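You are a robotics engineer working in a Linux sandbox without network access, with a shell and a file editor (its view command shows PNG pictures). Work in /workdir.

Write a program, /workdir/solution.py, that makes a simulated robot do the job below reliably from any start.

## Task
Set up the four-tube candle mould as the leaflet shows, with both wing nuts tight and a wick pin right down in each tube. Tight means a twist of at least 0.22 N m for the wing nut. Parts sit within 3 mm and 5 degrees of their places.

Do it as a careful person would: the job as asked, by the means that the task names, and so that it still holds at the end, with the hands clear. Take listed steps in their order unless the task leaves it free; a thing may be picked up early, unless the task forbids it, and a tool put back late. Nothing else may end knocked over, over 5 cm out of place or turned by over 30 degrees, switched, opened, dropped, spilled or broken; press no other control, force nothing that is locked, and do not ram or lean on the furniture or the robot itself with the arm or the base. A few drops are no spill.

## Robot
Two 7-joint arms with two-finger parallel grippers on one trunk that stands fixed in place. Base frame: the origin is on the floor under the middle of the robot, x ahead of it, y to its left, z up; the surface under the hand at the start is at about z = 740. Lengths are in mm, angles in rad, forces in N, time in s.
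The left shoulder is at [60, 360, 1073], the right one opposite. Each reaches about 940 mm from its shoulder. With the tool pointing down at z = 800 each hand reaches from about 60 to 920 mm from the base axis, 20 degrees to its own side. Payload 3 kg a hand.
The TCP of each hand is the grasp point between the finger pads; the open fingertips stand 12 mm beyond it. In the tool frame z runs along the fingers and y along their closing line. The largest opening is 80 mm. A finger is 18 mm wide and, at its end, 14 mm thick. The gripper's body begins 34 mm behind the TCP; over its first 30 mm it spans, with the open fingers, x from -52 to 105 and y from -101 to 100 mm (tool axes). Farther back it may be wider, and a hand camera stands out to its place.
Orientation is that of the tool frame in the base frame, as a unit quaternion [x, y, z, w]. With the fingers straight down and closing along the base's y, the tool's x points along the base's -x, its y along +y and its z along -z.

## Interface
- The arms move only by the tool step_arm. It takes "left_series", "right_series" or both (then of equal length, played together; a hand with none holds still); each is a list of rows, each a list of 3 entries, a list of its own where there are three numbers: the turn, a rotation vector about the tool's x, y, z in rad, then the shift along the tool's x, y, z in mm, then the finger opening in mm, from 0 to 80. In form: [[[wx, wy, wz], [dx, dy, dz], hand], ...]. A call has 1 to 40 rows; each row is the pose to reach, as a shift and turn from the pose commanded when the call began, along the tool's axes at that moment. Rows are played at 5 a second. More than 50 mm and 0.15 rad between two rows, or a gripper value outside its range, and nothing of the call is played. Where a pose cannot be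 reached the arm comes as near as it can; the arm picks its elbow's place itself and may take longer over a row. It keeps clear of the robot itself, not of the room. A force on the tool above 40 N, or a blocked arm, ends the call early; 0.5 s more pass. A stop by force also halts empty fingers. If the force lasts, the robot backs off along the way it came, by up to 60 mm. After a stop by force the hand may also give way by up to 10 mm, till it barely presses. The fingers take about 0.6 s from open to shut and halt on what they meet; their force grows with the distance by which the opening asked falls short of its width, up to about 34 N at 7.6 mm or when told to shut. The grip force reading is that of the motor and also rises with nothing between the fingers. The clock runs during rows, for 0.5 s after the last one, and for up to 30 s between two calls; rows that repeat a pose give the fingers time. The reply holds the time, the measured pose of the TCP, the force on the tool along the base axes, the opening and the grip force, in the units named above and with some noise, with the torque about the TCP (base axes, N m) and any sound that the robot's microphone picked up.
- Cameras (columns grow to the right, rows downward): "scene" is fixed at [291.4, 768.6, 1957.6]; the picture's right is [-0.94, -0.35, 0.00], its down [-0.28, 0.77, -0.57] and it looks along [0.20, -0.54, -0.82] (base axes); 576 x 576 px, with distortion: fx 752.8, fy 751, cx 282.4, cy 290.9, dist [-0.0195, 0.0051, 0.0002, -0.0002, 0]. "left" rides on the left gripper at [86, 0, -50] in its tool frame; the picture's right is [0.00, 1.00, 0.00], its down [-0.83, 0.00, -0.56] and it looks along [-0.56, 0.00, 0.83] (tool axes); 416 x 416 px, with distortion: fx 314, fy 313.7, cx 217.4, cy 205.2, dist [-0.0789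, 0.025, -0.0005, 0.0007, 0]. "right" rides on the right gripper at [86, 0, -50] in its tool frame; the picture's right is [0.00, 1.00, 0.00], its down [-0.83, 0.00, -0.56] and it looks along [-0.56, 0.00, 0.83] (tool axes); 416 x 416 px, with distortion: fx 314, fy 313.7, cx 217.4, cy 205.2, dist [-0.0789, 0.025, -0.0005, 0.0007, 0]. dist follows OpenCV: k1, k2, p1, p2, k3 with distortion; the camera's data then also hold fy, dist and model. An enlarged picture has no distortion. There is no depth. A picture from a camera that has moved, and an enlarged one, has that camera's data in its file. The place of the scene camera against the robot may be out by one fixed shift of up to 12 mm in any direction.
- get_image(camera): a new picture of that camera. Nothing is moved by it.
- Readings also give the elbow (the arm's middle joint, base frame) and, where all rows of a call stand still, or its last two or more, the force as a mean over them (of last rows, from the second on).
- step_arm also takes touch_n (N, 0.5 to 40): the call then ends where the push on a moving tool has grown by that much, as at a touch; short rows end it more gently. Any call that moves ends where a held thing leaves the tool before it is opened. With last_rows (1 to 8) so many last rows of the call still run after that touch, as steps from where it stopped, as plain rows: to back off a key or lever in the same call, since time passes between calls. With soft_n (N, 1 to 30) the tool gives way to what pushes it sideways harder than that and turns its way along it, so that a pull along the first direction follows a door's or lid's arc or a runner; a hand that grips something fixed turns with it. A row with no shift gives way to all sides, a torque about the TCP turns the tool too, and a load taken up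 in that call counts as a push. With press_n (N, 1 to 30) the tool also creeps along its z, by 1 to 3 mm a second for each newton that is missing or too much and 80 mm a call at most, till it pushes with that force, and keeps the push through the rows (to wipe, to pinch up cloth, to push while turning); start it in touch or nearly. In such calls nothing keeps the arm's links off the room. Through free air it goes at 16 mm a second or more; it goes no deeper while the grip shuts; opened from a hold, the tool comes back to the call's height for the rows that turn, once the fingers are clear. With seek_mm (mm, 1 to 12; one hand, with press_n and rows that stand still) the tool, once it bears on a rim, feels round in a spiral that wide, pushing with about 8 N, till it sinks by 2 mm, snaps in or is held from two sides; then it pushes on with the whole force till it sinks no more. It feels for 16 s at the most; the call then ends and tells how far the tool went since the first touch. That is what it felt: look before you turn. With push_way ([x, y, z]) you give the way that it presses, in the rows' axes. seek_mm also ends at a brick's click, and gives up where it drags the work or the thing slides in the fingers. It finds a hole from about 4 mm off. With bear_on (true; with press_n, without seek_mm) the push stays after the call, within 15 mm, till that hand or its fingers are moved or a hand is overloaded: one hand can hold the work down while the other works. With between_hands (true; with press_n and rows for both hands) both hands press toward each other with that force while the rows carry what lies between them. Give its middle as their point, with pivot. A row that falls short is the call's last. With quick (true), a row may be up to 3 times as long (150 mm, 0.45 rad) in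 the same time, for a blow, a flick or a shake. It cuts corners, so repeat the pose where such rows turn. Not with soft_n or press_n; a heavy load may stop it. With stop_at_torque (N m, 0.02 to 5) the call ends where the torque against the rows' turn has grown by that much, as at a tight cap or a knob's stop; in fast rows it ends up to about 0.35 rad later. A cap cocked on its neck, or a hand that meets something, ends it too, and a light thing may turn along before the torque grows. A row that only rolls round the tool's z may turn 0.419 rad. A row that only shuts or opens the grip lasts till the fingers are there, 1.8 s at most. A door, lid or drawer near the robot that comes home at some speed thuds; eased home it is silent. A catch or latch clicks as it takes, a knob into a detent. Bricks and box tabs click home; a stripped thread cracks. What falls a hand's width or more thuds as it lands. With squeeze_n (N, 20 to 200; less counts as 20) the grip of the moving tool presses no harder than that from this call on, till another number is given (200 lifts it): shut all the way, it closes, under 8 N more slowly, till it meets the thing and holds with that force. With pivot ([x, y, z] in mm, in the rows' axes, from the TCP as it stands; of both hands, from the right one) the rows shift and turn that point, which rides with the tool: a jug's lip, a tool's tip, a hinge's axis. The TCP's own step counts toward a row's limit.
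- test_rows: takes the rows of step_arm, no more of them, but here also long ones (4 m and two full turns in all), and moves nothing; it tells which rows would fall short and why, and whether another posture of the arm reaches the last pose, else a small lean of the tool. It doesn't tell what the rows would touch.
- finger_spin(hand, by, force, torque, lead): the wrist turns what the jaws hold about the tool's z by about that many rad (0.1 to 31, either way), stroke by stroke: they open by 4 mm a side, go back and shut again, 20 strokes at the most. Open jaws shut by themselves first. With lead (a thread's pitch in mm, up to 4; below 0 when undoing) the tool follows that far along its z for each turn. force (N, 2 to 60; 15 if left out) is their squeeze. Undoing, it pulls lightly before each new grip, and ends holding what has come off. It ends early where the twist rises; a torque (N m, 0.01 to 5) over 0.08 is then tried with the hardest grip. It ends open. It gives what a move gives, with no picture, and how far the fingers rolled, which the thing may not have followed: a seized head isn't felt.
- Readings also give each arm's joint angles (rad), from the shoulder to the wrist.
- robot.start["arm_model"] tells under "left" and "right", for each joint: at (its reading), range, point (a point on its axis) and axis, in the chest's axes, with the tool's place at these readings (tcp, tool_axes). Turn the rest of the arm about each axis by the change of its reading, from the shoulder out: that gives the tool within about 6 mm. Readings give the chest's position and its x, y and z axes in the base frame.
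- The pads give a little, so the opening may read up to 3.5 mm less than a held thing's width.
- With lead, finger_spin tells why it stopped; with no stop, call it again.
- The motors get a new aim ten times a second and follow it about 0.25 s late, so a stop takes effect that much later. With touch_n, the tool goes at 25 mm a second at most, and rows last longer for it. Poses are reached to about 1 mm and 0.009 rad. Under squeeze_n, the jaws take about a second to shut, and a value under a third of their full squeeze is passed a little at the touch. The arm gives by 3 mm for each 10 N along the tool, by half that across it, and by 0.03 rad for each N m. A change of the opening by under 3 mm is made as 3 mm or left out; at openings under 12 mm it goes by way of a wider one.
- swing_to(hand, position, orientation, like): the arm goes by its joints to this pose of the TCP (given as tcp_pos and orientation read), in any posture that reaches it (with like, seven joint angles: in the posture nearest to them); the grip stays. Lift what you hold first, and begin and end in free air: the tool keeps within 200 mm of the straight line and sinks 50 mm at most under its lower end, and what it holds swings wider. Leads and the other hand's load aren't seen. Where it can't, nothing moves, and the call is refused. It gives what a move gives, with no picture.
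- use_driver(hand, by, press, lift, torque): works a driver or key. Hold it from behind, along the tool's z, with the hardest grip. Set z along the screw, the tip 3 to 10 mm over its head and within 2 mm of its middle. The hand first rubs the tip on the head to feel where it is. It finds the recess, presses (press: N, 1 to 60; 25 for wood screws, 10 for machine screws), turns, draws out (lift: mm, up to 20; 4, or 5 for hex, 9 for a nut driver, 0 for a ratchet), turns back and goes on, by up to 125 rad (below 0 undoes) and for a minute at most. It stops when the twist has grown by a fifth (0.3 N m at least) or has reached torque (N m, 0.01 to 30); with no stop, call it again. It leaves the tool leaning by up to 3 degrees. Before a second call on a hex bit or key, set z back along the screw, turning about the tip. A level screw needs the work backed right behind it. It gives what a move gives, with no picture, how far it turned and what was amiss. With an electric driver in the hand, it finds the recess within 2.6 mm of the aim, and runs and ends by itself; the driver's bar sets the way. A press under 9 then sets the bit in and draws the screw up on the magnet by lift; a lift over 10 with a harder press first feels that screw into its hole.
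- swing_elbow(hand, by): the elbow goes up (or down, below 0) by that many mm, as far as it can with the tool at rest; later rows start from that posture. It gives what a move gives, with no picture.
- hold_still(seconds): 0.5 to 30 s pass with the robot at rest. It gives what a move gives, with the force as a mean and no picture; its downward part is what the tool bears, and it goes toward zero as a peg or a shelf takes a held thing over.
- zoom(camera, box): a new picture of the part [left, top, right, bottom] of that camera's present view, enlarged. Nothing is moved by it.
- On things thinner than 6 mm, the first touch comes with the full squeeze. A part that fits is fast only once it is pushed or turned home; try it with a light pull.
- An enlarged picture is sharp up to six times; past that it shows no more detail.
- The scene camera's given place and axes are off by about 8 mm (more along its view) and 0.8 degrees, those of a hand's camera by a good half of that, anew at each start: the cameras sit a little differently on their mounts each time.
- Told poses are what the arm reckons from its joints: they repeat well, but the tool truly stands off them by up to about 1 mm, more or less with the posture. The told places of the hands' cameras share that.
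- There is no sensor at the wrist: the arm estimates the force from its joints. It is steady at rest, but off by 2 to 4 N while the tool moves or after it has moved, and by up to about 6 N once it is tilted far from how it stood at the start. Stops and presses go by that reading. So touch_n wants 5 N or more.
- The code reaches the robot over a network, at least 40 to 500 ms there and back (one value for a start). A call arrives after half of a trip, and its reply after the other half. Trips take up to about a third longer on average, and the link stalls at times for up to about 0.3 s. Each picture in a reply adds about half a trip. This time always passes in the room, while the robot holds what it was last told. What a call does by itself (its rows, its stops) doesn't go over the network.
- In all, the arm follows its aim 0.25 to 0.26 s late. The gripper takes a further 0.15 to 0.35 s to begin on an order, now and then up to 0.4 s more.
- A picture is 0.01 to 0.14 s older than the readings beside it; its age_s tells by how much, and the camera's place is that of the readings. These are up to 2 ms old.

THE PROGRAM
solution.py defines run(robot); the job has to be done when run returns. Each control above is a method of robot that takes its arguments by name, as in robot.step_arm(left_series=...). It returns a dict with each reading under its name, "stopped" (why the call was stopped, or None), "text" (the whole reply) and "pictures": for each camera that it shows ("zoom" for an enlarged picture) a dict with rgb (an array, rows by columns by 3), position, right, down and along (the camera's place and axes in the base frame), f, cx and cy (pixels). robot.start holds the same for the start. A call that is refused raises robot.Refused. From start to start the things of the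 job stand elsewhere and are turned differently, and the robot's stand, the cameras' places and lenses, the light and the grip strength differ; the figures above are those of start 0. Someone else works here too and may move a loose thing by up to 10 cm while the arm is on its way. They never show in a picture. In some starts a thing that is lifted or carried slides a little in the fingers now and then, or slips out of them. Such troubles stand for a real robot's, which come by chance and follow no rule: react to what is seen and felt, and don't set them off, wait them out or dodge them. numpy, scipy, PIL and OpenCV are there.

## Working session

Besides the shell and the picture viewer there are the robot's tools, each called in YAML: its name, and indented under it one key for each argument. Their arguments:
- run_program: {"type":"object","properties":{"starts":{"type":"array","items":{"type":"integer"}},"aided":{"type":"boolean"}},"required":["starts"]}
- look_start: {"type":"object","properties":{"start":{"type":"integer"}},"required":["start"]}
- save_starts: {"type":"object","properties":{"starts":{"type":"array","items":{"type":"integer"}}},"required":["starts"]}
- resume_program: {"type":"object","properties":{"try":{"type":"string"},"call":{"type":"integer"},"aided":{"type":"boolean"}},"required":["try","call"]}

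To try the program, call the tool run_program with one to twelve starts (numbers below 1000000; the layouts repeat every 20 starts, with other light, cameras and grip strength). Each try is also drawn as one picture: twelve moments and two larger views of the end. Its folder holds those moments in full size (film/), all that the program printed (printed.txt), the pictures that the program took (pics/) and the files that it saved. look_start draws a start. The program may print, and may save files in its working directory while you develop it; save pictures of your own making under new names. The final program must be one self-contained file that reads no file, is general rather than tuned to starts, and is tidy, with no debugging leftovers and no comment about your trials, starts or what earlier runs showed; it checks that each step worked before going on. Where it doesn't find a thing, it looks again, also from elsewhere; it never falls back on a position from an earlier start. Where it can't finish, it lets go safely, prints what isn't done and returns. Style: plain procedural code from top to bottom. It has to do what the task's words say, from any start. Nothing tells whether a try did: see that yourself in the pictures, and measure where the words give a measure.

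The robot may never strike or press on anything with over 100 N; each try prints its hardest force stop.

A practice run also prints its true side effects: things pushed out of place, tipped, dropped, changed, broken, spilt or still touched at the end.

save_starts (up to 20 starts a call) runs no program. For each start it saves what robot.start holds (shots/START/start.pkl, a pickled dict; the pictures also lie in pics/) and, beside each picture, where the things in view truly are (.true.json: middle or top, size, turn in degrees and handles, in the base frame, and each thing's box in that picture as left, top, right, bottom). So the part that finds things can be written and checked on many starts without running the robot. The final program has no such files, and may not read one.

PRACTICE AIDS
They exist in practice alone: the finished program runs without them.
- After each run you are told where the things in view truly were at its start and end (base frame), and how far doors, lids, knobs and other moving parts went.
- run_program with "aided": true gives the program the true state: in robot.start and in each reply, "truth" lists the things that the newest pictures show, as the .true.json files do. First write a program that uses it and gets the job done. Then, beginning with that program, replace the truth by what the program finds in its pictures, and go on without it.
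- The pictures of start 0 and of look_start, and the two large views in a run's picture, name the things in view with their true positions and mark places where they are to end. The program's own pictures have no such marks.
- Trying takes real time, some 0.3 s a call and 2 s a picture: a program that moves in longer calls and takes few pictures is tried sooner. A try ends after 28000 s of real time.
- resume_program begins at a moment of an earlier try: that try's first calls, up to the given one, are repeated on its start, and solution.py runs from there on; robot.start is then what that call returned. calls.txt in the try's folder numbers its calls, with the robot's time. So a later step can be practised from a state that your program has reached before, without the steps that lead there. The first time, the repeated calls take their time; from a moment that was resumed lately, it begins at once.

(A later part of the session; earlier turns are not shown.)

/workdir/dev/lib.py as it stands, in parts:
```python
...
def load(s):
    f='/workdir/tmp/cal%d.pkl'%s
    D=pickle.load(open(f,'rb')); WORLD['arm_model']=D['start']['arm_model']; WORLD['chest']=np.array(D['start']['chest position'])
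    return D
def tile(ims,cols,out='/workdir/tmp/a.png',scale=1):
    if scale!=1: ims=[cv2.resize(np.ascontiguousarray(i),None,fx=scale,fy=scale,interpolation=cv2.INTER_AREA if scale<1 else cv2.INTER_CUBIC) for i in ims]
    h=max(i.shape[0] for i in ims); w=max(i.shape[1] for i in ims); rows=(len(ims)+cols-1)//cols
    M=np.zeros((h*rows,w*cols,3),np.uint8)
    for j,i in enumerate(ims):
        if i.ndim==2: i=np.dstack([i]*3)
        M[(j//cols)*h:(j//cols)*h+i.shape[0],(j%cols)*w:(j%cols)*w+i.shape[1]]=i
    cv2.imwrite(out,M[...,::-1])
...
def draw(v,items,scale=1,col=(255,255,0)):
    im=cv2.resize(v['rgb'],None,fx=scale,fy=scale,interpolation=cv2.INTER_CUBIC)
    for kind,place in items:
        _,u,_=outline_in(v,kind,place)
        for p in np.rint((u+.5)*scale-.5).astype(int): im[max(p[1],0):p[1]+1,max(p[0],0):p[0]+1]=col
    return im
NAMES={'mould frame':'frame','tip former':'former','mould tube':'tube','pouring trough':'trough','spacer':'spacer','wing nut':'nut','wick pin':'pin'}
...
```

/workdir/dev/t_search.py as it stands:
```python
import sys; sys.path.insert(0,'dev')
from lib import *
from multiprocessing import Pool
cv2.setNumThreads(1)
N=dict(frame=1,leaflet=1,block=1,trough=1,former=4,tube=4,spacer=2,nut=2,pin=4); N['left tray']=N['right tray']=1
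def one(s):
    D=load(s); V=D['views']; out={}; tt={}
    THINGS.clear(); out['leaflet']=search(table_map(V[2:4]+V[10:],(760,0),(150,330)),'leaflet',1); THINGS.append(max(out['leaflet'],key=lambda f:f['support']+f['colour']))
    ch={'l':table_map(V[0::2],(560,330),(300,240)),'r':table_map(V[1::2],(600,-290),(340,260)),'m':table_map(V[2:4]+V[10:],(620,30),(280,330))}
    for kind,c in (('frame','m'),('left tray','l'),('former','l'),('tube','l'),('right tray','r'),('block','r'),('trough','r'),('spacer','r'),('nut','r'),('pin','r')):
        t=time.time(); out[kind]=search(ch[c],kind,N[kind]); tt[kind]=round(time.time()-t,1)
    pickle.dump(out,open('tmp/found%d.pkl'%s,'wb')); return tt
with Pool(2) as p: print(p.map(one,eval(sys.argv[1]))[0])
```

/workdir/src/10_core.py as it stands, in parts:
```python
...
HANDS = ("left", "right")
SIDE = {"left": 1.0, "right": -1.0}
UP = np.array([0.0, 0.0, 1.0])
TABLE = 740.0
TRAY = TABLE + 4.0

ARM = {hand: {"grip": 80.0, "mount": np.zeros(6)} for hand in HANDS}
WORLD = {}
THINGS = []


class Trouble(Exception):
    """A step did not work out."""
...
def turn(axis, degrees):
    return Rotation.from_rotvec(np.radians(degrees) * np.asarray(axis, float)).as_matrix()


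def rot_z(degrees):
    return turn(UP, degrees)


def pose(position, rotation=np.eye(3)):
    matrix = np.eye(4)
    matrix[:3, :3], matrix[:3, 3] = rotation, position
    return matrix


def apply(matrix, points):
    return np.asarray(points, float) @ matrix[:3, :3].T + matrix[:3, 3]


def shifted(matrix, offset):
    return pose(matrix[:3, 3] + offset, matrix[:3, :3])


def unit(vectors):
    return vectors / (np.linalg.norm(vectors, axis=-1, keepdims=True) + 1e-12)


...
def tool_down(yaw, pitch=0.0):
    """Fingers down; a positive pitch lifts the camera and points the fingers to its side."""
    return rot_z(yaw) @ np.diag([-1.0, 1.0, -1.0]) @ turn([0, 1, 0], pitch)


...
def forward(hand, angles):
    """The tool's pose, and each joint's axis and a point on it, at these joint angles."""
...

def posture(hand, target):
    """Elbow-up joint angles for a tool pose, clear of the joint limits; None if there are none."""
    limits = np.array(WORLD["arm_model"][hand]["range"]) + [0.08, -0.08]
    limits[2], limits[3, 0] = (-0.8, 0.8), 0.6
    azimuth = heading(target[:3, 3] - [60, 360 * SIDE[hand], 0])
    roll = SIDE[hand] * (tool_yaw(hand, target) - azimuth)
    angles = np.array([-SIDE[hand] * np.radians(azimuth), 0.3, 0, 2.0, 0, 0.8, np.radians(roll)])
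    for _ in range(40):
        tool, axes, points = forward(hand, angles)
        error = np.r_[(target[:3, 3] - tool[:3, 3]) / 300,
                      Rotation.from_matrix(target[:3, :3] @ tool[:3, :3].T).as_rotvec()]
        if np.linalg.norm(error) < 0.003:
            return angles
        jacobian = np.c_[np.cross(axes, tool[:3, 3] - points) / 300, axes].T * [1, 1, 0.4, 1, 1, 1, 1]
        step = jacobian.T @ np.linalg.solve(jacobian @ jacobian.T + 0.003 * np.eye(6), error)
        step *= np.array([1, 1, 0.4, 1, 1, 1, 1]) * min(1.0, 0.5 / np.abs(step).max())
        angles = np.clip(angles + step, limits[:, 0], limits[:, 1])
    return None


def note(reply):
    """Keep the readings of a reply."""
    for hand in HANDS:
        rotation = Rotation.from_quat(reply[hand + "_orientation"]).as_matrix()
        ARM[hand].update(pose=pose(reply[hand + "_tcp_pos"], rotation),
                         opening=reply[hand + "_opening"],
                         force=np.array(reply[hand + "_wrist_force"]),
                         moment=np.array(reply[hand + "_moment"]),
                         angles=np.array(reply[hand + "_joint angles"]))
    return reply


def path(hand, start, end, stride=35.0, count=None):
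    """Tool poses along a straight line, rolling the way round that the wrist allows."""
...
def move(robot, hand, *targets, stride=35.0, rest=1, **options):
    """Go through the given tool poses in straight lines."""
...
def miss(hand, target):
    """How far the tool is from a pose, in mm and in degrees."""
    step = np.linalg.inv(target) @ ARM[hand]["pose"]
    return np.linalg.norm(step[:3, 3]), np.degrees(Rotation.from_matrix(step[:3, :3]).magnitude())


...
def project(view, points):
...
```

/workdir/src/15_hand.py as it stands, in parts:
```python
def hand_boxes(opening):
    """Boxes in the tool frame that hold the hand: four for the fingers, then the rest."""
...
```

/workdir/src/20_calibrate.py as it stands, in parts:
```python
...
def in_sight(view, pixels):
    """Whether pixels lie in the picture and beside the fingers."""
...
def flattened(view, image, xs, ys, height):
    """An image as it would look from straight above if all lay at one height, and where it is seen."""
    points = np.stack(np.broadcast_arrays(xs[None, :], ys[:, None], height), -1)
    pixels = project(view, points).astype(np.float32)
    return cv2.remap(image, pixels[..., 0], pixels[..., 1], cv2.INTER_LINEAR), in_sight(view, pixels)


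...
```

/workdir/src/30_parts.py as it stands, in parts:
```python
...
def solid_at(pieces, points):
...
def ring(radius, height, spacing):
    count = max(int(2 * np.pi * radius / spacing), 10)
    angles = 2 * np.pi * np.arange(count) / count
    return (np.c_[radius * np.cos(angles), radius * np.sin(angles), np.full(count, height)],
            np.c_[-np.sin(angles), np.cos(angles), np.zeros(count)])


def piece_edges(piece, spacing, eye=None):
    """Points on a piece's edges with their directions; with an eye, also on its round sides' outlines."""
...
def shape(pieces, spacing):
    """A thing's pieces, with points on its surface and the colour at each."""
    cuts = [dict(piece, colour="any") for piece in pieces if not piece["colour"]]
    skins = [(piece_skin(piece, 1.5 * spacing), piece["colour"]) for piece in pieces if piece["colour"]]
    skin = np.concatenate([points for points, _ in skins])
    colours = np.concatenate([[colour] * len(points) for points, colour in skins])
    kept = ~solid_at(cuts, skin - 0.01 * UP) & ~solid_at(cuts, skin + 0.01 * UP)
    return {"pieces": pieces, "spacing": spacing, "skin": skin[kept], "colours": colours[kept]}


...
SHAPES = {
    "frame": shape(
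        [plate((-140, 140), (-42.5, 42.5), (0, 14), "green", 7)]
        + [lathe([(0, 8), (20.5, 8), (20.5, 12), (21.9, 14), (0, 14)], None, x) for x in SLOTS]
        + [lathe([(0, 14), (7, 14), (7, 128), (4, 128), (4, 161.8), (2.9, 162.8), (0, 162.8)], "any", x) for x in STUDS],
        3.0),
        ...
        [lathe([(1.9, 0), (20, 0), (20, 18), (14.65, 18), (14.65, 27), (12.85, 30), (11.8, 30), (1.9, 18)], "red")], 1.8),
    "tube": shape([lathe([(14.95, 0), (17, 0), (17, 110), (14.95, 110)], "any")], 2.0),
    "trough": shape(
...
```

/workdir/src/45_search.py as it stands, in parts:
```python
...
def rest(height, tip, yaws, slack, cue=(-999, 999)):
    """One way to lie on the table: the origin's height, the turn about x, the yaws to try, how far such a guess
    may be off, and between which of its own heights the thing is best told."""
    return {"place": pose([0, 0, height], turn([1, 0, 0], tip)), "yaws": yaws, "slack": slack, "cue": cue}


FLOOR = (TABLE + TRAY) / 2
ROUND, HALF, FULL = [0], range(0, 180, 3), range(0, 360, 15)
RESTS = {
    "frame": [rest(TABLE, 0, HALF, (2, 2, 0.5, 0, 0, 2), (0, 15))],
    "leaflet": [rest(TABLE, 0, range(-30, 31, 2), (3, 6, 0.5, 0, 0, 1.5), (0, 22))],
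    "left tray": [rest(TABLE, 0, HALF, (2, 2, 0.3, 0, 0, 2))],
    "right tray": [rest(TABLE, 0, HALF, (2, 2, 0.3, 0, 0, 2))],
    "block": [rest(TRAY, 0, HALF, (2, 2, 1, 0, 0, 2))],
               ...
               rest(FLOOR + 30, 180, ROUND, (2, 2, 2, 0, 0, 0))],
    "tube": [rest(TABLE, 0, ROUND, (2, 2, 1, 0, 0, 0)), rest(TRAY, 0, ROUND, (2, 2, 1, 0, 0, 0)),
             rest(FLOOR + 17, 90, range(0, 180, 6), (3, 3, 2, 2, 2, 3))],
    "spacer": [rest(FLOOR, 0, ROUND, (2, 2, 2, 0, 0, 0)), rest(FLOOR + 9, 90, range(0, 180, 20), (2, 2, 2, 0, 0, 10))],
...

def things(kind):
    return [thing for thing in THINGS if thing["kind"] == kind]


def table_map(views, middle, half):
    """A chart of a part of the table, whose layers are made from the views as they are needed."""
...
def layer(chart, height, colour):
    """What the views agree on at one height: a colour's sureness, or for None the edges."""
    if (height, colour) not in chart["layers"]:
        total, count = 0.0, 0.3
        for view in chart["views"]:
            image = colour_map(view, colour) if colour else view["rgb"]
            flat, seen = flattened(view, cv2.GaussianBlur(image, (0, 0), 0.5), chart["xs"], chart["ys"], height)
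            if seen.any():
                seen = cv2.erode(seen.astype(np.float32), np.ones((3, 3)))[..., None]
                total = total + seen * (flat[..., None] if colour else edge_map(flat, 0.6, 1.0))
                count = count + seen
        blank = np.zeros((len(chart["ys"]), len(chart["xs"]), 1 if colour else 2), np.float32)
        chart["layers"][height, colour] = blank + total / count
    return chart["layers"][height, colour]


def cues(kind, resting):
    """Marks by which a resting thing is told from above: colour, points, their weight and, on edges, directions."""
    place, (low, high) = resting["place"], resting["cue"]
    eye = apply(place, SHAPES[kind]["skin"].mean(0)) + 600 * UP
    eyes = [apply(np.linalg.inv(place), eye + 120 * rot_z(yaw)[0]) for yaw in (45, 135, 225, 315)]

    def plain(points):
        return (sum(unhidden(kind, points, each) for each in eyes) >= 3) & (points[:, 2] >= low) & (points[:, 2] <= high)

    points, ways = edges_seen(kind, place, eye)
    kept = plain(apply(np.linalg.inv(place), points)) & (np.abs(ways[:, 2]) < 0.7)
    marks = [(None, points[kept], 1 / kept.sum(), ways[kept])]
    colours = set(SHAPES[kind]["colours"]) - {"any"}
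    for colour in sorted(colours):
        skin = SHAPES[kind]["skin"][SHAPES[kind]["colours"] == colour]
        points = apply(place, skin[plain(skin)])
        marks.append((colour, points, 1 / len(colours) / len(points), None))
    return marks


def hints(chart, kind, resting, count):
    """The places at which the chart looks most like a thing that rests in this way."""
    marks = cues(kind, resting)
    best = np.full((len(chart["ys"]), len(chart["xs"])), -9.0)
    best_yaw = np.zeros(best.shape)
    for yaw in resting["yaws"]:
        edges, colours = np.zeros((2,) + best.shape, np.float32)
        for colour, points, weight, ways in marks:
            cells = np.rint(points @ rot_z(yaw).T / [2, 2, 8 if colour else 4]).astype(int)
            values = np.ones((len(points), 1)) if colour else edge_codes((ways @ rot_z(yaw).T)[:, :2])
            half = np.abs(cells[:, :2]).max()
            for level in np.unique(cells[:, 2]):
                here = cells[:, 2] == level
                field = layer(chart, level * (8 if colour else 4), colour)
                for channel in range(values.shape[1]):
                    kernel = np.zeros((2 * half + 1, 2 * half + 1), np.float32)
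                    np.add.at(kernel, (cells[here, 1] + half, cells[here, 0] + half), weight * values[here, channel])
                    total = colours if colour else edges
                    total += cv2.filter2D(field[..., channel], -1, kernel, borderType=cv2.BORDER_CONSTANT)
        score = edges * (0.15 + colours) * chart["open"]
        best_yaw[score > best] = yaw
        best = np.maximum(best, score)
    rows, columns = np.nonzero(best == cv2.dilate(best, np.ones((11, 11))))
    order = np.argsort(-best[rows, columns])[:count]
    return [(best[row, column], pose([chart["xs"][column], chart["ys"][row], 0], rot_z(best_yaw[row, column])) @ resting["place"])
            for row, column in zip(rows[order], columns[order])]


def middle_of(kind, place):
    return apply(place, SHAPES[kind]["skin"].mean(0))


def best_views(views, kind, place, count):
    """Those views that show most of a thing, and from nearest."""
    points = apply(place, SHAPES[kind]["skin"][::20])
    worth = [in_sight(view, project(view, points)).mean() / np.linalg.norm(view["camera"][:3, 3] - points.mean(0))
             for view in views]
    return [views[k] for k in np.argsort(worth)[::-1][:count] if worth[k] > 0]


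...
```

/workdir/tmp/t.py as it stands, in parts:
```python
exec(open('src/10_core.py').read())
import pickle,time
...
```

```bash
cd /workdir && python3 - <<'EOF'
import sys; sys.path.insert(0,'dev')
from lib import *
for k in ('tube','pin','nut','former','spacer'):
    A=[];B=[]
    for s in range(20):
        F=pickle.load(open('tmp/found%d.pkl'%s,'rb'))[k]; T=[t for t in load(s)['truth'] if NAMES.get(t['name'])==k]
        for f in F: f['m']=apply(f['place'],(SHAPES[k]['skin'].min(0)+SHAPES[k]['skin'].max(0))/2); f['d']=min([np.linalg.norm(f['m']-t['centre']) for t in T]+[999])
        for t in T:
            L=[f for f in F if np.linalg.norm(f['m']-t['centre'])<7]
            if not L: print('none',k,s,t['centre']); continue
            f=max(L,key=lambda f:f['hint']); A.append((f['hint'],f['support'],f['colour'] or 0,s,f['rest']))
        if k!='nut': B+=[(f['hint'],f['support'],f['colour'] or 0,s,f['rest'],f['d']) for f in F if f['d']>20]
        else:
            F=sorted(F,key=lambda f:-f['hint']); print(s,*['%d:%.2f/%.2f/%.2f'%(f['rest'],f['hint'],f['support'],f['colour']) for f in F[:4]])
    print(k,'true',*np.array(sorted(A)[:3]),'\n   false',*np.array(sorted(B)[::-1][:4]))
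D=load(12); F=pickle.load(open('tmp/found12.pkl','rb'))['tube']
tile([draw(v,[('tube',f['place']) for f in F if f['rest']==1]) for v in D['views'][0:8:2]],4)
EOF
```

```text
tube true [ 0.11  0.58  0.   12.    0.  ] [ 0.11  0.61  0.   17.    0.  ] [ 0.11  0.72  0.   18.    1.  ] 
   false [  0.11   0.32   0.    19.     2.   120.59] [  0.11   0.12   0.    15.     2.   246.26] [  0.11   0.09   0.    14.     2.   253.49] [  0.11   0.08   0.     8.     2.   179.04]
pin true [ 0.15  0.45  0.52 10.    0.  ] [ 0.16  0.45  0.45 16.    0.  ] [ 0.16  0.44  0.39 17.    0.  ] 
   false [ 0.21  0.4   0.43 19.    0.   49.09] [  0.2    0.28   0.35  16.     1.   305.92] [  0.19   0.25   0.44  16.     2.   309.69] [  0.19   0.28   0.36  16.     2.   306.45]
0 0:0.32/0.51/0.37 0:0.30/0.57/0.37 1:0.19/0.32/0.39 1:0.17/0.28/0.26
1 1:0.43/0.68/0.44 0:0.35/0.55/0.43 0:0.19/0.29/0.20 0:0.16/0.22/0.37
2 0:0.31/0.49/0.41 0:0.30/0.50/0.39 1:0.16/0.35/0.22 1:0.13/0.26/0.27
3 1:0.55/0.66/0.68 0:0.28/0.53/0.38 0:0.23/0.25/0.53 0:0.21/0.27/0.39
4 1:0.64/0.69/0.67 0:0.28/0.50/0.30 0:0.25/0.26/0.47 0:0.20/0.20/0.45
5 1:0.61/0.63/0.76 0:0.32/0.45/0.57 0:0.23/0.20/0.43 0:0.22/0.21/0.40
6 1:0.62/0.69/0.72 0:0.26/0.47/0.35 0:0.23/0.13/0.53 0:0.22/0.26/0.46
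7 0:0.34/0.57/0.41 0:0.32/0.51/0.42 1:0.18/0.24/0.28 1:0.17/0.32/0.31
8 0:0.33/0.49/0.43 0:0.32/0.47/0.40 1:0.18/0.33/0.32 1:0.17/0.28/0.34
9 0:0.31/0.54/0.42 0:0.31/0.54/0.46 1:0.21/0.26/0.41 0:0.15/0.22/0.44
10 0:0.29/0.48/0.36 0:0.27/0.48/0.40 1:0.20/0.36/0.29 1:0.15/0.26/0.35
11 1:0.47/0.66/0.48 0:0.34/0.52/0.40 0:0.21/0.20/0.42 0:0.20/0.25/0.26
12 1:0.57/0.64/0.59 0:0.32/0.55/0.46 0:0.23/0.24/0.47 0:0.20/0.17/0.39
13 0:0.33/0.51/0.47 0:0.32/0.57/0.43 1:0.13/0.31/0.36 1:0.12/0.28/0.24
14 0:0.33/0.50/0.44 0:0.31/0.46/0.37 1:0.15/0.30/0.20 1:0.14/0.33/0.22
15 1:0.54/0.63/0.65 1:0.42/0.68/0.44 0:0.24/0.18/0.45 0:0.21/0.22/0.42
16 0:0.29/0.49/0.37 0:0.29/0.44/0.41 1:0.10/0.24/0.22 1:0.10/0.23/0.25
17 0:0.31/0.49/0.39 0:0.30/0.56/0.41 1:0.14/0.36/0.25 1:0.11/0.21/0.19
18 0:0.37/0.56/0.48 0:0.36/0.52/0.47 1:0.11/0.24/0.27 1:0.11/0.27/0.30
19 1:0.64/0.66/0.75 0:0.32/0.51/0.46 0:0.28/0.27/0.34 0:0.22/0.22/0.41
nut true [ 0.32  0.51  0.46 19.    0.  ] 
   false
former true [0.6  0.65 0.95 1.   0.  ] [0.62 0.64 0.66 5.   0.  ] [0.63 0.72 0.76 5.   0.  ] 
   false [  0.07   0.42   0.    12.     2.   269.76] [  0.06   0.54   0.    14.     2.   223.42] [  0.06   0.25   0.    13.     2.   285.1 ] [  0.06   0.38   0.     1.     2.   241.19]
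spacer true [ 0.59  0.76  0.55 14.    0.  ] [0.66 0.92 0.42 4.   0.  ] [ 0.66  0.88  0.47 18.    0.  ] 
   false [  0.89   0.19   0.8    4.     1.   264.72] [  0.85   0.18   0.77  10.     1.   296.92] [  0.82   0.18   0.82   5.     1.   260.13] [ 0.78  0.44  0.92 10.    1.   61.51]
```

View /workdir/tmp/a.png

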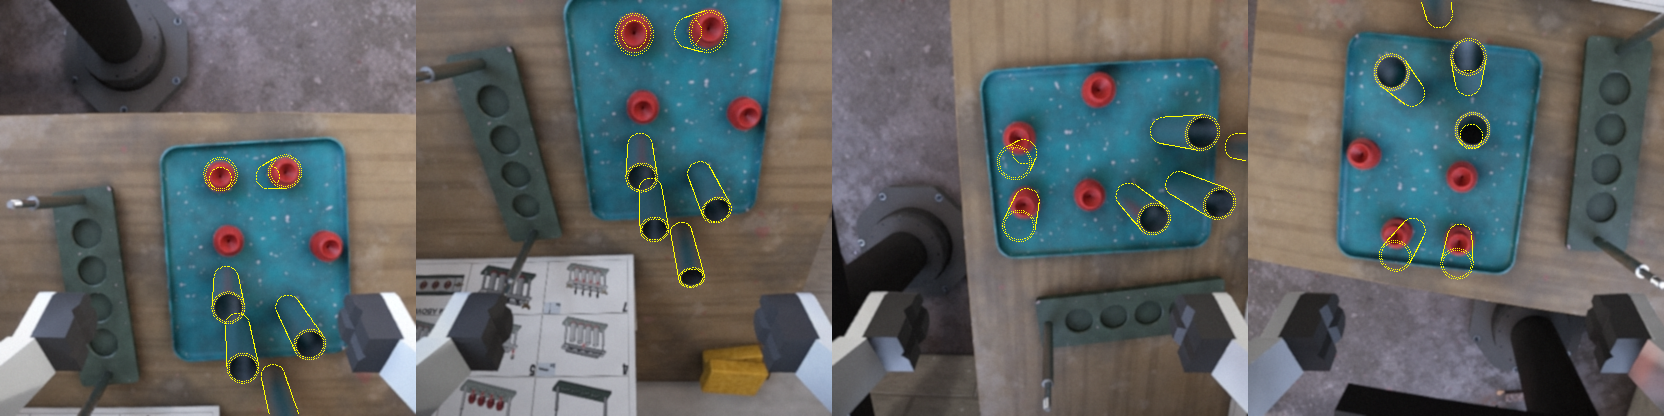

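```bash
cd /workdir && python3 - <<'EOF'
import sys; sys.path.insert(0,'dev')
from lib import *
D=load(10); F=[f for f in pickle.load(open('tmp/found10.pkl','rb'))['pin'] if f['rest']==0]
for f in F: print(f['place'][:3,3],f['place'][:3,2],'%.2f %.2f %.2f'%(f['hint'],f['support'],f['colour']))
ims=[]
for v in D['views'][1:11:2]:
    u=project(v,np.mean([f['place'][:3,3] for f in F[:3]],0)-[0,0,20]); im=draw(v,[('pin',f['place']) for f in F[:4]],3); a,b=np.clip((u*3-300).astype(int),0,648)
    ims.append(im[b:b+600,a:a+600])
tile(ims[:3],3)
EOF
```

```text
[ 490.42 -401.89  872.22] [0.   0.09 1.  ] 0.19 0.44 0.64
[ 389.47 -390.24  871.43] [ 0.01 -0.01  1.  ] 0.17 0.49 0.52
[ 440.31 -397.6   872.33] [ 0.01 -0.01  1.  ] 0.15 0.45 0.52
[ 315.16 -234.19  877.87] [0.13 0.04 0.99] 0.10 0.05 0.26
[606.51 -86.19 868.02] [ 0.06 -0.03  1.  ] 0.09 0.10 0.08
[394.37 -53.69 870.4 ] [0.08 0.03 1.  ] 0.08 0.41 0.34
```

View /workdir/tmp/a.png

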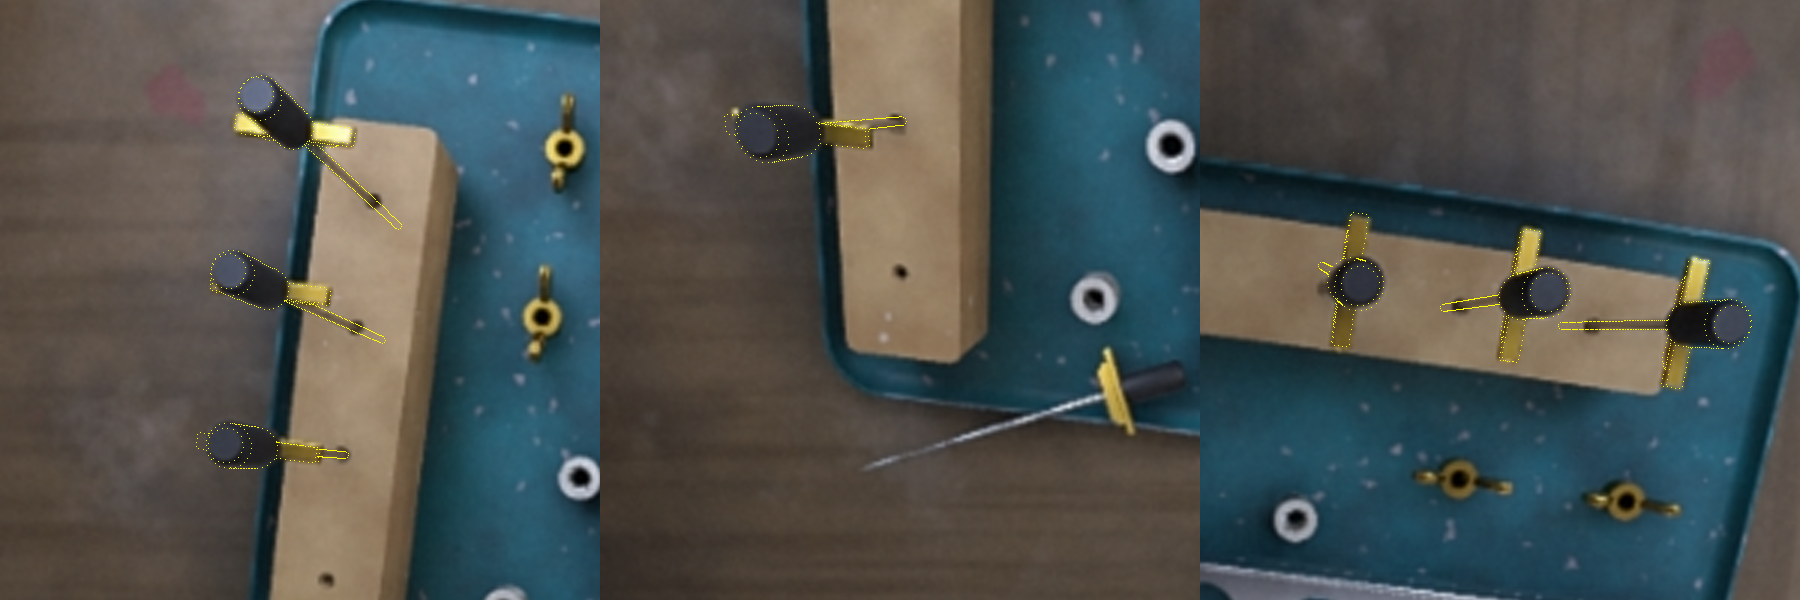

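```bash
cd /workdir && cat > src/40_sight.py <<'EOF'


# ---------------------------------------------------------------- seeing things

# Each colour's span of log(red / green), of log(blue / green) and of log(brightness / the picture's usual one).
COLOURS = {"red": ((0.45, 9), (-0.25, 9), (-9, 9)), "green": ((-0.36, -0.03), (-0.13, 0.11), (-9, 0.4)),
           "brass": ((0.0, 0.5), (-9, -0.36), (-9, 9)), "wood": ((0.04, 0.3), (-0.42, -0.12), (0.2, 9)),
           "dark": ((-0.2, 0.14), (0.0, 0.28), (-9, 0.0)), "white": ((-0.16, 0.12), (-0.1, 0.17), (0.3, 9)),
           "grey": ((-0.17, 0.11), (-0.05, 0.22), (-0.3, 9)), "teal": ((-9, -0.38), (-0.1, 9), (-9, 9)),
           "steel": ((-0.6, 0.2), (-0.08, 0.3), (-9, 9))}


def things(*kinds):
    return [thing for thing in THINGS if thing["kind"] in kinds]


def middle_of(thing):
    return apply(thing["place"], SHAPES[thing["kind"]]["box"].mean(0))


def skin_of(thing):
    return apply(thing["place"], SHAPES[thing["kind"]]["skin"])


def unhidden(points, eye, screens):
    """Which points an eye sees past the given things."""
    steps = np.r_[0.7:30:1.0, 30:220:2.5]
    ways, seen = unit(eye - points), np.ones(len(points), bool)
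    for screen in screens:
        low, high = SHAPES[screen["kind"]]["box"]
        near = np.linalg.norm(np.cross(middle_of(screen) - points, ways), axis=1) < np.linalg.norm(high - low) / 2
        samples = apply(np.linalg.inv(screen["place"]), points[near, None] + ways[near, None] * steps[:, None])
        solid = ((samples > low) & (samples < high)).all(-1)
        solid[solid] = solid_at(SHAPES[screen["kind"]]["pieces"], samples[solid])
        seen[near] &= ~solid.any(1)
    return seen


def edges_of(thing, eye):
    """Points on a thing's edges and outline as an eye would have them, and the directions there."""
    form, place = SHAPES[thing["kind"]], thing["place"]
    curves = [piece_edges(piece, form["spacing"], apply(np.linalg.inv(place), eye)) for piece in form["pieces"]]
    points, ways = (np.concatenate(column) for column in zip(*curves))
    return apply(place, points), ways @ place[:3, :3].T


def shown(view, thing, points):
    """Which of a thing's points a view shows."""
    seen = in_sight(view, project(view, points))
    screens = [thing] + [other for other in THINGS if other is not thing]
    seen[seen] = unhidden(points[seen], view["camera"][:3, 3], screens)
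    return seen


def edge_map(image, blur, power):
    """Edge strength at each pixel as a vector at twice the gradient's angle; power 1 levels all strong edges."""
    smooth = cv2.GaussianBlur(image.astype(np.float32), (0, 0), blur)
    gx, gy = cv2.Scharr(smooth, cv2.CV_32F, 1, 0), cv2.Scharr(smooth, cv2.CV_32F, 0, 1)
    xx, yy, xy = (gx * gx).sum(-1), (gy * gy).sum(-1), (gx * gy).sum(-1)
    grain = 4 * np.percentile(np.append((xx + yy)[xx + yy > 0], np.float32(1)), 35)
    return np.stack([xx - yy, 2 * xy], -1) / grain / ((xx + yy) / grain + 1)[..., None] ** power


def edge_codes(ways):
    """What edge_map gives on an edge that runs along each of these flat directions."""
    x, y = np.moveaxis(unit(ways), -1, 0)
    return np.stack([y * y - x * x, -2 * x * y], -1)


def colour_map(view, colour):
    """How surely each pixel has a colour, from 0 to 1."""
    red, green, blue = np.moveaxis(np.log(cv2.GaussianBlur(view["rgb"].astype(np.float32), (0, 0), 0.7) + 4), -1, 0)
    light = np.logaddexp(np.logaddexp(red, green), blue)
    sureness = np.ones_like(red)
    for value, (low, high), soft in zip((red - green, blue - green, light - np.median(light)), COLOURS[colour],
                                        (0.06, 0.06, 0.2)):
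        sureness *= np.clip(np.minimum(value - low, high - value) / soft + 0.5, 0, 1)
    return sureness


def look_up(image, pixels):
    """An image's values at rows of pixels."""
    return cv2.remap(image, pixels.astype(np.float32), None, cv2.INTER_LINEAR)


def outline_in(view, thing):
    """The points on a thing's edges that a view shows, with their pixels and edge codes."""
    points, ways = edges_of(thing, view["camera"][:3, 3])
    seen = shown(view, thing, points)
    pixels = project(view, points[seen])
    return points[seen], pixels, edge_codes(project(view, points[seen] + 0.1 * ways[seen]) - pixels)


def nudge(step, pivot):
    """The motion by a shift in mm and a turn in degrees, both given in the frame of the pivot."""
    return pivot @ pose(step[:3], turn(step[3:], 1.0)) @ np.linalg.inv(pivot)


def fit(thing, views, slack, pivot=None):
    """Move a thing's place a little, till its edges lie on those in the pictures.

    slack is how far it is likely to be off along and round the pivot's axes, by default level ones at its middle.
    """
    random = np.random.default_rng(0)
    pivot = pose(skin_of(thing).mean(0)) if pivot is None else pivot
    slack, start = np.array(slack, float), thing["place"]
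    mean = np.zeros(6)
    for share, runs in ((1.0, 2), (0.45, 3), (0.08, 1)):
        base, terms = mean, []
        for view in views:
            points, pixels, codes = outline_in(view, thing)
            if len(points) > 8:
                slopes = np.stack([project(view, apply(nudge(0.1 * step, pivot), points)) - pixels
                                   for step in np.eye(6)]) / 0.1
                reach = share * np.sqrt(((slack[:, None, None] * slopes) ** 2).sum(0).mean())
                kept = slice(None, None, len(points) * len(views) // 1200 + 1)
                terms.append((edge_map(view["rgb"], np.clip(reach / 5, 0.9, 3.5), 0.85), pixels[kept], codes[kept],
                              slopes[:, kept]))
        if not terms:
            return

        def merit(trials):
            total = sum(np.einsum("tpc,pc->t", look_up(edges, pixels + np.tensordot(trials - base, slopes, 1)), codes)
                        for edges, pixels, codes, slopes in terms)
            return np.log(np.maximum(total, 1e-3)) - 0.004 * ((trials / (slack + 1e-9)) ** 2).sum(1)

        ends = [base]
        for _ in range(runs):
            mean, spread = base, np.diag(share * slack)
            for _ in range(7):
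                trials = mean + random.normal(size=(250, 6)) @ spread
                best = trials[np.argsort(-merit(trials))[:20]]
                spread = np.linalg.qr((best - 0.5 * best[0] - 0.5 * best.mean(0)) / np.sqrt(20), mode="r")
                mean = 0.5 * best[0] + 0.5 * best.mean(0)
            ends.append(mean)
        mean = ends[np.argmax(merit(np.array(ends)))]
        thing["place"] = nudge(mean, pivot) @ start


def support(thing, views):
    """How well the pictures bear out a thing's edges where it is thought to be, from 0 to 1."""
    values = [np.zeros(5)]
    for view in views:
        _, pixels, codes = outline_in(view, thing)
        if len(pixels):
            values.append((look_up(edge_map(view["rgb"], 0.9, 1.0), pixels[None])[0] * codes).sum(-1))
    return np.concatenate(values).mean()


def colour_share(thing, views):
    """How much of a thing's visible surface has its colour in the pictures."""
    colours, shares = SHAPES[thing["kind"]]["colours"], []
    for colour in set(colours) - {"any"}:
        skin = skin_of(thing)[colours == colour]
        skin, values = skin[::len(skin) // 200 + 1], [np.zeros(1)]
        for view in views:
            pixels = project(view, skin[shown(view, thing, skin)])
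            if len(pixels):
                values.append(look_up(colour_map(view, colour), pixels[None])[0])
        shares.append(np.concatenate(values).mean())
    return np.mean(shares)
EOF
python3 - <<'EOF'
s=open('src/30_parts.py').read()
s=s.replace('''    return {"pieces": pieces, "spacing": spacing, "skin": skin[kept], "colours": colours[kept]}''','''    corners = np.concatenate([piece_edges(piece, 1.0)[0] for piece in pieces])
    return {"pieces": pieces, "spacing": spacing, "skin": skin[kept], "colours": colours[kept],
            "box": np.array([corners.min(0), corners.max(0)])}''')
s=s.replace("with points on its surface and the colour at each.","with points on its surface, the colour at each, and a box round it.")
s=s.replace('(14.95, 110)], "any")','(14.95, 110)], "steel")')
open('src/30_parts.py','w').write(s)
s=open('src/45_search.py').read()
s=s.replace('''def things(kind):
    return [thing for thing in THINGS if thing["kind"] == kind]


''','').replace("total, count = 0.0, 0.3","total, count = 0.0, 1.0")
a=s.index('def cues('); b=s.index('def hints(')
s=s[:a]+'''def cues(kind, resting):
    """Marks by which a resting thing is told from above: colour, points, their weight and, on edges, directions."""
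    thing, (low, high) = {"kind": kind, "place": resting["place"]}, resting["cue"]
    eye = middle_of(thing) + 600 * UP

    def plain(points):
        heights = apply(np.linalg.inv(thing["place"]), points)[:, 2]
        sights = sum(unhidden(points, eye + 120 * rot_z(yaw)[0], [thing]) for yaw in (45, 135, 225, 315))
        return (sights >= 3) & (heights >= low) & (heights <= high)

    points, ways = edges_of(thing, eye)
    kept = plain(points) & (np.abs(ways[:, 2]) < 0.7)
    marks = [(None, points[kept], 1 / kept.sum(), ways[kept])]
    colours = set(SHAPES[kind]["colours"]) - {"any"}
    for colour in sorted(colours):
        points = skin_of(thing)[SHAPES[kind]["colours"] == colour]
        points = points[plain(points)]
        marks.append((colour, points, 1 / len(colours) / len(points), None))
    return marks


'''+s[b:]
s=s.replace('edges * (0.15 + colours)','edges * colours')
a=s.index('def middle_of(')
s=s[:a]+'''def best_views(views, thing, count):
    """Those views that show most of a thing, and from nearest."""
    points = skin_of(thing)[::20]
    worth = [in_sight(view, project(view, points)).mean() / np.linalg.norm(view["camera"][:3, 3] - points.mean(0))
             for view in views]
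    return [views[k] for k in np.argsort(worth)[::-1][:count] if worth[k] > 0]


def search(chart, kind, count):
    """Likely things of a kind on the chart, the likeliest first."""
    found = []
    for k,resting in enumerate(RESTS[kind]):
        for hint, place in hints(chart, kind, resting, count + 2):
            thing = {"kind": kind, "place": place, "hint": hint, "rest": k}
            views = best_views(chart["views"], thing, 5)
            fit(thing, views, resting["slack"])
            found.append(dict(thing, support=support(thing, views), colour=colour_share(thing, views)))
    return found
'''
s=s.replace('''    "tube": [rest(TABLE, 0, ROUND, (2, 2, 1, 0, 0, 0)), rest(TRAY, 0, ROUND, (2, 2, 1, 0, 0, 0)),
             rest(FLOOR + 17''','''    "tube": [rest(FLOOR, 0, ROUND, (2, 2, 2, 0, 0, 0)), rest(FLOOR + 17''')
open('src/45_search.py','w').write(s)
s=open('dev/lib.py').read()
s=s.replace('''    for kind,place in items:
        _,u,_=outline_in(v,kind,place)''','''    for t in items:
        _,u,_=outline_in(v,t)''')
open('dev/lib.py','w').write(s)
s=open('dev/t_search.py').read()
s=s.replace("tt[kind]=round(time.time()-t,1)","tt[kind]=round(time.time()-t,1)\n        if N[kind]==1: THINGS.append(max(out[kind],key=lambda f:f['support']*f['hint']))")
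open('dev/t_search.py','w').write(s)
EOF
export OMP_NUM_THREADS=1 OPENBLAS_NUM_THREADS=1; python3 - <<'EOF'
import sys; sys.path.insert(0,'dev')
from lib import *
rng=np.random.default_rng(1); bad=0;n=0;t0=time.time(); S=[]
for s in range(20):
    for v in load(s)['close']:
        t=v['thing']; kind=NAMES[t['name']]; R=[]
        for j in range(3):
            T=dict(kind=kind,place=pose([*(t['centre'][:2]+rng.uniform(-4,4,2)),t['foot_top_z'][0]])); fit(T,[v],[2.5,2.5,.3,0,0,0]); R.append(T['place'][:3,3]); S.append(support(T,[v]))
        n+=1
        if np.ptp(R,axis=0).max()>.4: bad+=1; print(s,kind,*(np.array(R)-R[0]),np.array(S[-3:]))
print(bad,n,(time.time()-t0)/n/3,np.percentile(S,[0,2,10,50]))
EOF
(python3 dev/t_search.py "range(20)" > tmp/o1 2>&1 &)
```

```text
0 80 0.10016200343767802 [0.74 0.78 0.82 0.89]
```

```bash
cd /workdir && python3 - <<'EOF'
import sys; sys.path.insert(0,'dev')
from lib import *
D=load(1); m=WORLD['arm_model']['right']
print(np.array(m['range']).T)
T=pose([600,-300,800],tool_down(0)); q=posture('right',T); print(q); t,ax,pt=forward('right',q); print(pt,ax,sep='\n')
# room bounds relative to the right tray
for s in (1,2,7,12,16):
    D=load(s); v=D['views'][1]; tr=[t for t in D['truth'] if t['name']=='pouring trough'][0]['centre']
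    xs=np.arange(200,800,2.); ys=np.arange(-800,-400,2.); g,ok=flattened(v,v['rgb'].astype(np.float32),xs,ys,740.)
    G=cv2.GaussianBlur(g,(0,0),1); dy=np.linalg.norm(np.diff(G,axis=0),axis=-1)*ok[1:]*ok[:-1]; c=(xs>tr[0]-150)&(xs<tr[0]+50)
    p=dy[:,c].mean(1); p[ys[1:]>tr[1]-250]=0; 
    ys2=np.arange(tr[1]-250,tr[1]+50,2.); g,ok=flattened(v,v['rgb'].astype(np.float32),xs,ys2,740.); dx=np.linalg.norm(np.diff(cv2.GaussianBlur(g,(0,0),1),axis=1),axis=-1)*ok[:,1:]*ok[:,:-1]; q=dx.mean(0); q[xs[1:]>tr[0]-190]=0
    print(s,tr,'side edge',ys[np.argmax(p)]-tr[1],'front edge',xs[np.argmax(q)]-tr[0])
EOF
cat tmp/o1
```

```text
[[-2.86 -1.73 -2.86  0.1  -2.86 -0.58 -3.65]
 [ 2.86  1.73  2.86  3.04  2.86  3.12  2.08]]
[0.11 0.47 0.   2.23 0.   0.44 0.11]
[[  60.1  -360.1  1073.1 ]
 [  60.1  -360.1  1073.1 ]
 [ 201.23 -344.41 1355.38]
 [ 274.51 -336.27 1318.29]
 [ 512.57 -309.82 1007.  ]
 [ 512.57 -309.82 1007.  ]
 [ 599.99 -300.03  900.  ]]
[[ 0.    0.    1.  ]
 [-0.11  0.99  0.  ]
 [ 0.45  0.05  0.89]
 [-0.11  0.99 -0.  ]
 [ 0.43  0.05 -0.9 ]
 [-0.11  0.99  0.  ]
 [ 0.    0.   -1.  ]]
1 [556.0, -159.0, 756.0] side edge -389.0 front edge -208.0
2 [472.0, -259.0, 756.0] side edge -333.0 front edge -224.0
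7 [508.0, -168.0, 756.0] side edge -380.0 front edge -210.0
12 [603.0, -157.0, 756.0] side edge -391.0 front edge -205.0
16 [503.0, -207.0, 756.0] side edge -373.0 front edge -205.0
```

```bash
cd /workdir && cat > src/50_plan.py <<'EOF'


# ---------------------------------------------------------------- keeping clear

CORNER, CELL, CELLS = np.array([0.0, -900.0]), 2.0, (650, 900)
# Sideways and upward gaps to look for, and what it costs to do without each.
GAPS = ((2.5, 1.0, np.inf), (4.5, 1.5, 3.0), (7.0, 2.0, 1.5), (11.0, 3.0, 0.7))


def box_skin(low, high, spacing):
    grid = np.stack(np.meshgrid(*(np.linspace(a, b, int((b - a) / spacing) + 2) for a, b in zip(low, high))), -1)
    grid = grid.reshape(-1, 3)
    return grid[(np.isclose(grid, low) | np.isclose(grid, high)).any(1)]


def hand_skin(opening):
    """Points on the hand and on the arm's last link, in the tool frame, the fingertips first."""
    if opening not in HAND_SKINS:
        skins = [box_skin(low, high, 3.5 if k < 4 else 6.0) for k, (low, high) in enumerate(hand_boxes(opening))]
        skins += [box_skin((-32, -92, -158), (32, 92, -102), 8.0)]
        skins += [ring(47 if z > -160 else 58, z, 6.0)[0] for z in range(-102, -300, -7)]
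        HAND_SKINS[opening] = np.concatenate(skins)
    return HAND_SKINS[opening]


def arm_skin(hand, angles):
    """Points round the wrist and the forearm."""
    _, axes, joints = forward(hand, angles)
    ball = unit(box_skin((-1, -1, -1), (1, 1, 1), 0.3))
    middles = [(joints[5] + side * axes[5], 70) for side in (-45, 0, 45)]
    middles += [(joints[5] + share * (joints[3] - joints[5]), 110) for share in (0.25, 0.5, 0.75, 1.0)]
    return np.concatenate([middle + radius * ball for middle, radius in middles])


def cells_of(points):
    index = np.rint((points[:, :2] - CORNER) / CELL).astype(int)
    return tuple(np.clip(index, 0, np.array(CELLS) - 1).T)


def relief(points, sideways, upward):
    """The heights under which nothing may come that is to keep these gaps to the points."""
    heights = np.zeros(CELLS, np.float32)
    np.maximum.at(heights, cells_of(points), points[:, 2] + upward)
    span = np.arange(-int(sideways / CELL), int(sideways / CELL) + 1) * CELL
    return cv2.dilate(heights, (np.hypot(span, span[:, None]) <= sideways + 0.4).astype(np.uint8))


def clear_of(heights, points):
    return (points[:, 2] > heights[cells_of(points)]).all()


def clutter(hand, *spared):
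    """Points on the other hand and on all things but the spared ones."""
    other = ARM[HANDS[1 - HANDS.index(hand)]]
    points = [skin_of(thing) for thing in THINGS if not any(thing is each for each in spared)]
    return np.concatenate(points + [apply(other["pose"], hand_skin(80))])


def in_room(points):
    """Whether points stay off the side wall, the back wall and the shelf over the table's back."""
    x, y, z = points.T
    side = min([-530] + [tray["place"][1, 3] - 255 for tray in things("right tray")])
    return (y > side).all() and (x < 1000).all() and not ((x > 680) & (z > 1400)).any()


def floor_at(point):
    for tray in things("left tray", "right tray"):
        if (np.abs(apply(np.linalg.inv(tray["place"]), point)[:2]) < SHAPES[tray["kind"]]["box"][1, :2]).all():
            return TRAY
    return TABLE


def lean_of(tool):
    return np.degrees(np.arccos(np.clip(-tool[2, 2], -1, 1)))


def pose_cost(hand, tool, opening, reliefs, bound=np.inf):
    """How awkward it is to come straight down to a tool pose; infinite if that cannot be, or costs over the bound."""
    cost = lean_of(tool) / 20 + 8 * abs(tool[2, 1])
    points = apply(tool, hand_skin(opening))
    floor = np.where(hand_skin(opening)[:, 2] > -9, floor_at(tool[:3, 3]) + 0.8, TRAY + 3)
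    if cost >= bound or (points[:, 2] < floor).any() or not in_room(points):
        return np.inf
    for heights, (_, _, price) in zip(reliefs, GAPS):
        cost += 0 if cost >= bound or clear_of(heights, points) else price
    angles = posture(hand, tool) if cost < bound else None
    if angles is None or posture(hand, shifted(tool, 70 * UP), angles) is None:
        return np.inf
    arm = arm_skin(hand, angles)
    if not (clear_of(reliefs[-1], arm) and in_room(arm) and arm[:, 2].min() > TRAY + 25):
        return np.inf
    limits = np.array(WORLD["arm_model"][hand]["range"])
    spare = np.minimum(angles - limits[:, 0], limits[:, 1] - angles)
    return cost + 2 * np.maximum(0.5 - spare, 0).sum() + 0.15 * abs(angles[6]) + 2 * max(1.1 - angles[3], 0)


def way_is_free(hand, poses, heights, load):
    """Whether the arm can follow tool poses with the hand, the arm and its load above a relief."""
    angles, skin = ARM[hand]["angles"], np.concatenate([hand_skin(int(ARM[hand]["grip"])), load])
    for tool in poses:
        points = apply(tool, skin)
        if not (clear_of(heights, points) and in_room(points) and points[:, 2].min() > TRAY + 12):
            return False
    for tool in poses[::2] + poses[-1:]:
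        angles = posture(hand, tool, angles)
        if angles is None or not (clear_of(heights, arm_skin(hand, angles)) and in_room(arm_skin(hand, angles))):
            return False
    return True


def route(hand, target):
    """Tool poses by which to go up, across as low as is safe, and down to a pose; None if there is no way."""
    start, held = ARM[hand]["pose"], ARM[hand]["held"]
    load = apply(np.linalg.inv(start), skin_of(held)) if held else np.zeros((0, 3))
    points = clutter(hand, held)
    for sideways in (18, 10):
        heights = relief(points, sideways, sideways)
        for detour in (False, True):
            for level in np.arange(max(start[2, 3], target[2, 3]), 1200, 20):
                corners = [shifted(tool, (level - tool[2, 3]) * UP) for tool in (start, target)]
                if detour:
                    middle = path(hand, *corners, count=2)[0]
                    middle[:2, 3] = 470, 0.5 * middle[1, 3] + 100 * SIDE[hand]
                    corners.insert(1, middle)
                poses = corners[:1] + [tool for pair in zip(corners, corners[1:]) for tool in path(hand, *pair, 14)]
                if way_is_free(hand, poses, heights, load):
                    return corners + [target]
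    return None


def travel(robot, hand, target):
    corners = route(hand, target)
    if corners is None:
        raise Trouble("no free way for the %s hand" % hand)
    stopped = move(robot, hand, *corners, stride=30.0, rest=2)
    if stopped or miss(hand, target)[0] > 6 or miss(hand, target)[1] > 3:
        raise Trouble("the %s hand did not get through: %s" % (hand, stopped))


# ---------------------------------------------------------------- choosing grips

# For each kind: its width between the fingers, the points (x, height) to hold it by, and how far behind such a point
# the tool may stay.
HOLDS = {"former": (40.0, [(0, 14)], (6.5, 8.0, 9.5)),
         "tube": (34.0, [(0, 98)], (0.0, 5.0)),
         "trough": (56.0, [(x, 14) for x in (0, -10, 10, -20, 20, -30, 30)], (0.0, 4.0)),
         "spacer": (18.0, [(0, 10)], (3.5, 5.0, 6.5)),
         "nut": (41.2, [(0, 16)], (1.0, 4.0, 6.0, 7.5)),
         "pin": (13.0, [(0, 23)], (6.0, 7.5, 9.0))}
TURNED = ("former", "tube", "spacer")


def upright(thing):
    return thing["place"][2, 2] > 0.95


def grips(kind, pitches):
    """Tool poses in a thing's frame by which it may be held, each with a small cost."""
    _, spots, gaps = HOLDS[kind]
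    return [(abs(x) / 20 + 0.3 * k, pose([x, 0, height], tool_down(0 if kind == "trough" else 90, pitch)) @ pose(-gap * UP))
            for pitch in pitches for x, height in spots for k, gap in enumerate(gaps)]


def spins(kind, place):
    """The place with the thing turned about its own axis in all ways that come to the same."""
    angles = range(0, 360, 15) if kind in TURNED else (0, 180)
    if abs(place[2, 2]) < 0.7:
        level = np.degrees(np.arctan(-place[2, 0] / place[2, 1]))
        angles = [share * level + angle for share in ((0, 0.5, 1) if kind == "nut" else (1,)) for angle in (0, 180)]
    return [place @ pose([0, 0, 0], rot_z(angle)) for angle in angles]


def cheapest(hand, places, grip, opening, reliefs, bound):
    """Of a list of (cost, place), the one at which a grip is easiest, as (whole cost, place)."""
    best = (np.inf, None)
    for extra, place in places:
        cost = extra + pose_cost(hand, place @ grip, opening, reliefs, min(bound, best[0]) - extra)
        best = (cost, place) if cost < best[0] else best
    return best


def choose(thing, goals, pitches, hands=HANDS):
    """The hand, grip and goal, of a list of (cost, place), with which a thing is best moved; None if none will do."""
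    kind, best = thing["kind"], None
    starts = [(0.0, place) for place in spins(kind, thing["place"])]
    for hand in hands:
        reliefs = [relief(clutter(hand, thing), sideways, upward) for sideways, upward, _ in GAPS]
        for extra, grip in grips(kind, pitches):
            for opening in (int(HOLDS[kind][0]) + 14, int(HOLDS[kind][0]) + 8):
                bound = (best["cost"] if best else 30.0) - extra
                taking, start = cheapest(hand, starts, grip, opening, reliefs, bound)
                putting, goal = cheapest(hand, goals, grip, int(HOLDS[kind][0]) + 7, reliefs, bound - taking)
                if taking + putting < bound:
                    best = {"cost": extra + taking + putting, "hand": hand, "grip": grip, "opening": opening,
                            "start": start, "goal": goal}
                extra += 1.0
    return best
EOF
python3 - <<'EOF'
s=open('src/10_core.py').read()
s=s.replace('''ARM = {hand: {"grip": 80.0, "mount": np.zeros(6)} for hand in HANDS}''','''ARM = {hand: {"grip": 80.0, "mount": np.zeros(6), "held": None} for hand in HANDS}''')
s=s.replace('THINGS = []\n','THINGS = []\nHAND_SKINS = {}\n')
s=s.replace('''def posture(hand, target):
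    """Elbow-up joint angles for a tool pose, clear of the joint limits; None if there are none."""''','''def posture(hand, target, near=None):
    """Elbow-up joint angles for a tool pose, clear of the joint limits; None if there are none."""''')
s=s.replace('''    angles = np.array([-SIDE[hand] * np.radians(azimuth), 0.3, 0, 2.0, 0, 0.8, np.radians(roll)])
''','''    angles = np.array([-SIDE[hand] * np.radians(azimuth), 0.3, 0, 2.0, 0, 0.8, np.radians(roll)]) if near is None else near
''')
s=s.replace('''                         angles=np.array(reply[hand + "_joint angles"]))
''','''                         angles=np.array(reply[hand + "_joint angles"]))
        if ARM[hand]["held"]:
            ARM[hand]["held"]["place"] = ARM[hand]["pose"] @ ARM[hand]["hold"]
''')
open('src/10_core.py','w').write(s)
EOF
sleep 200; cat tmp/o1
```

```text
(no output)
```

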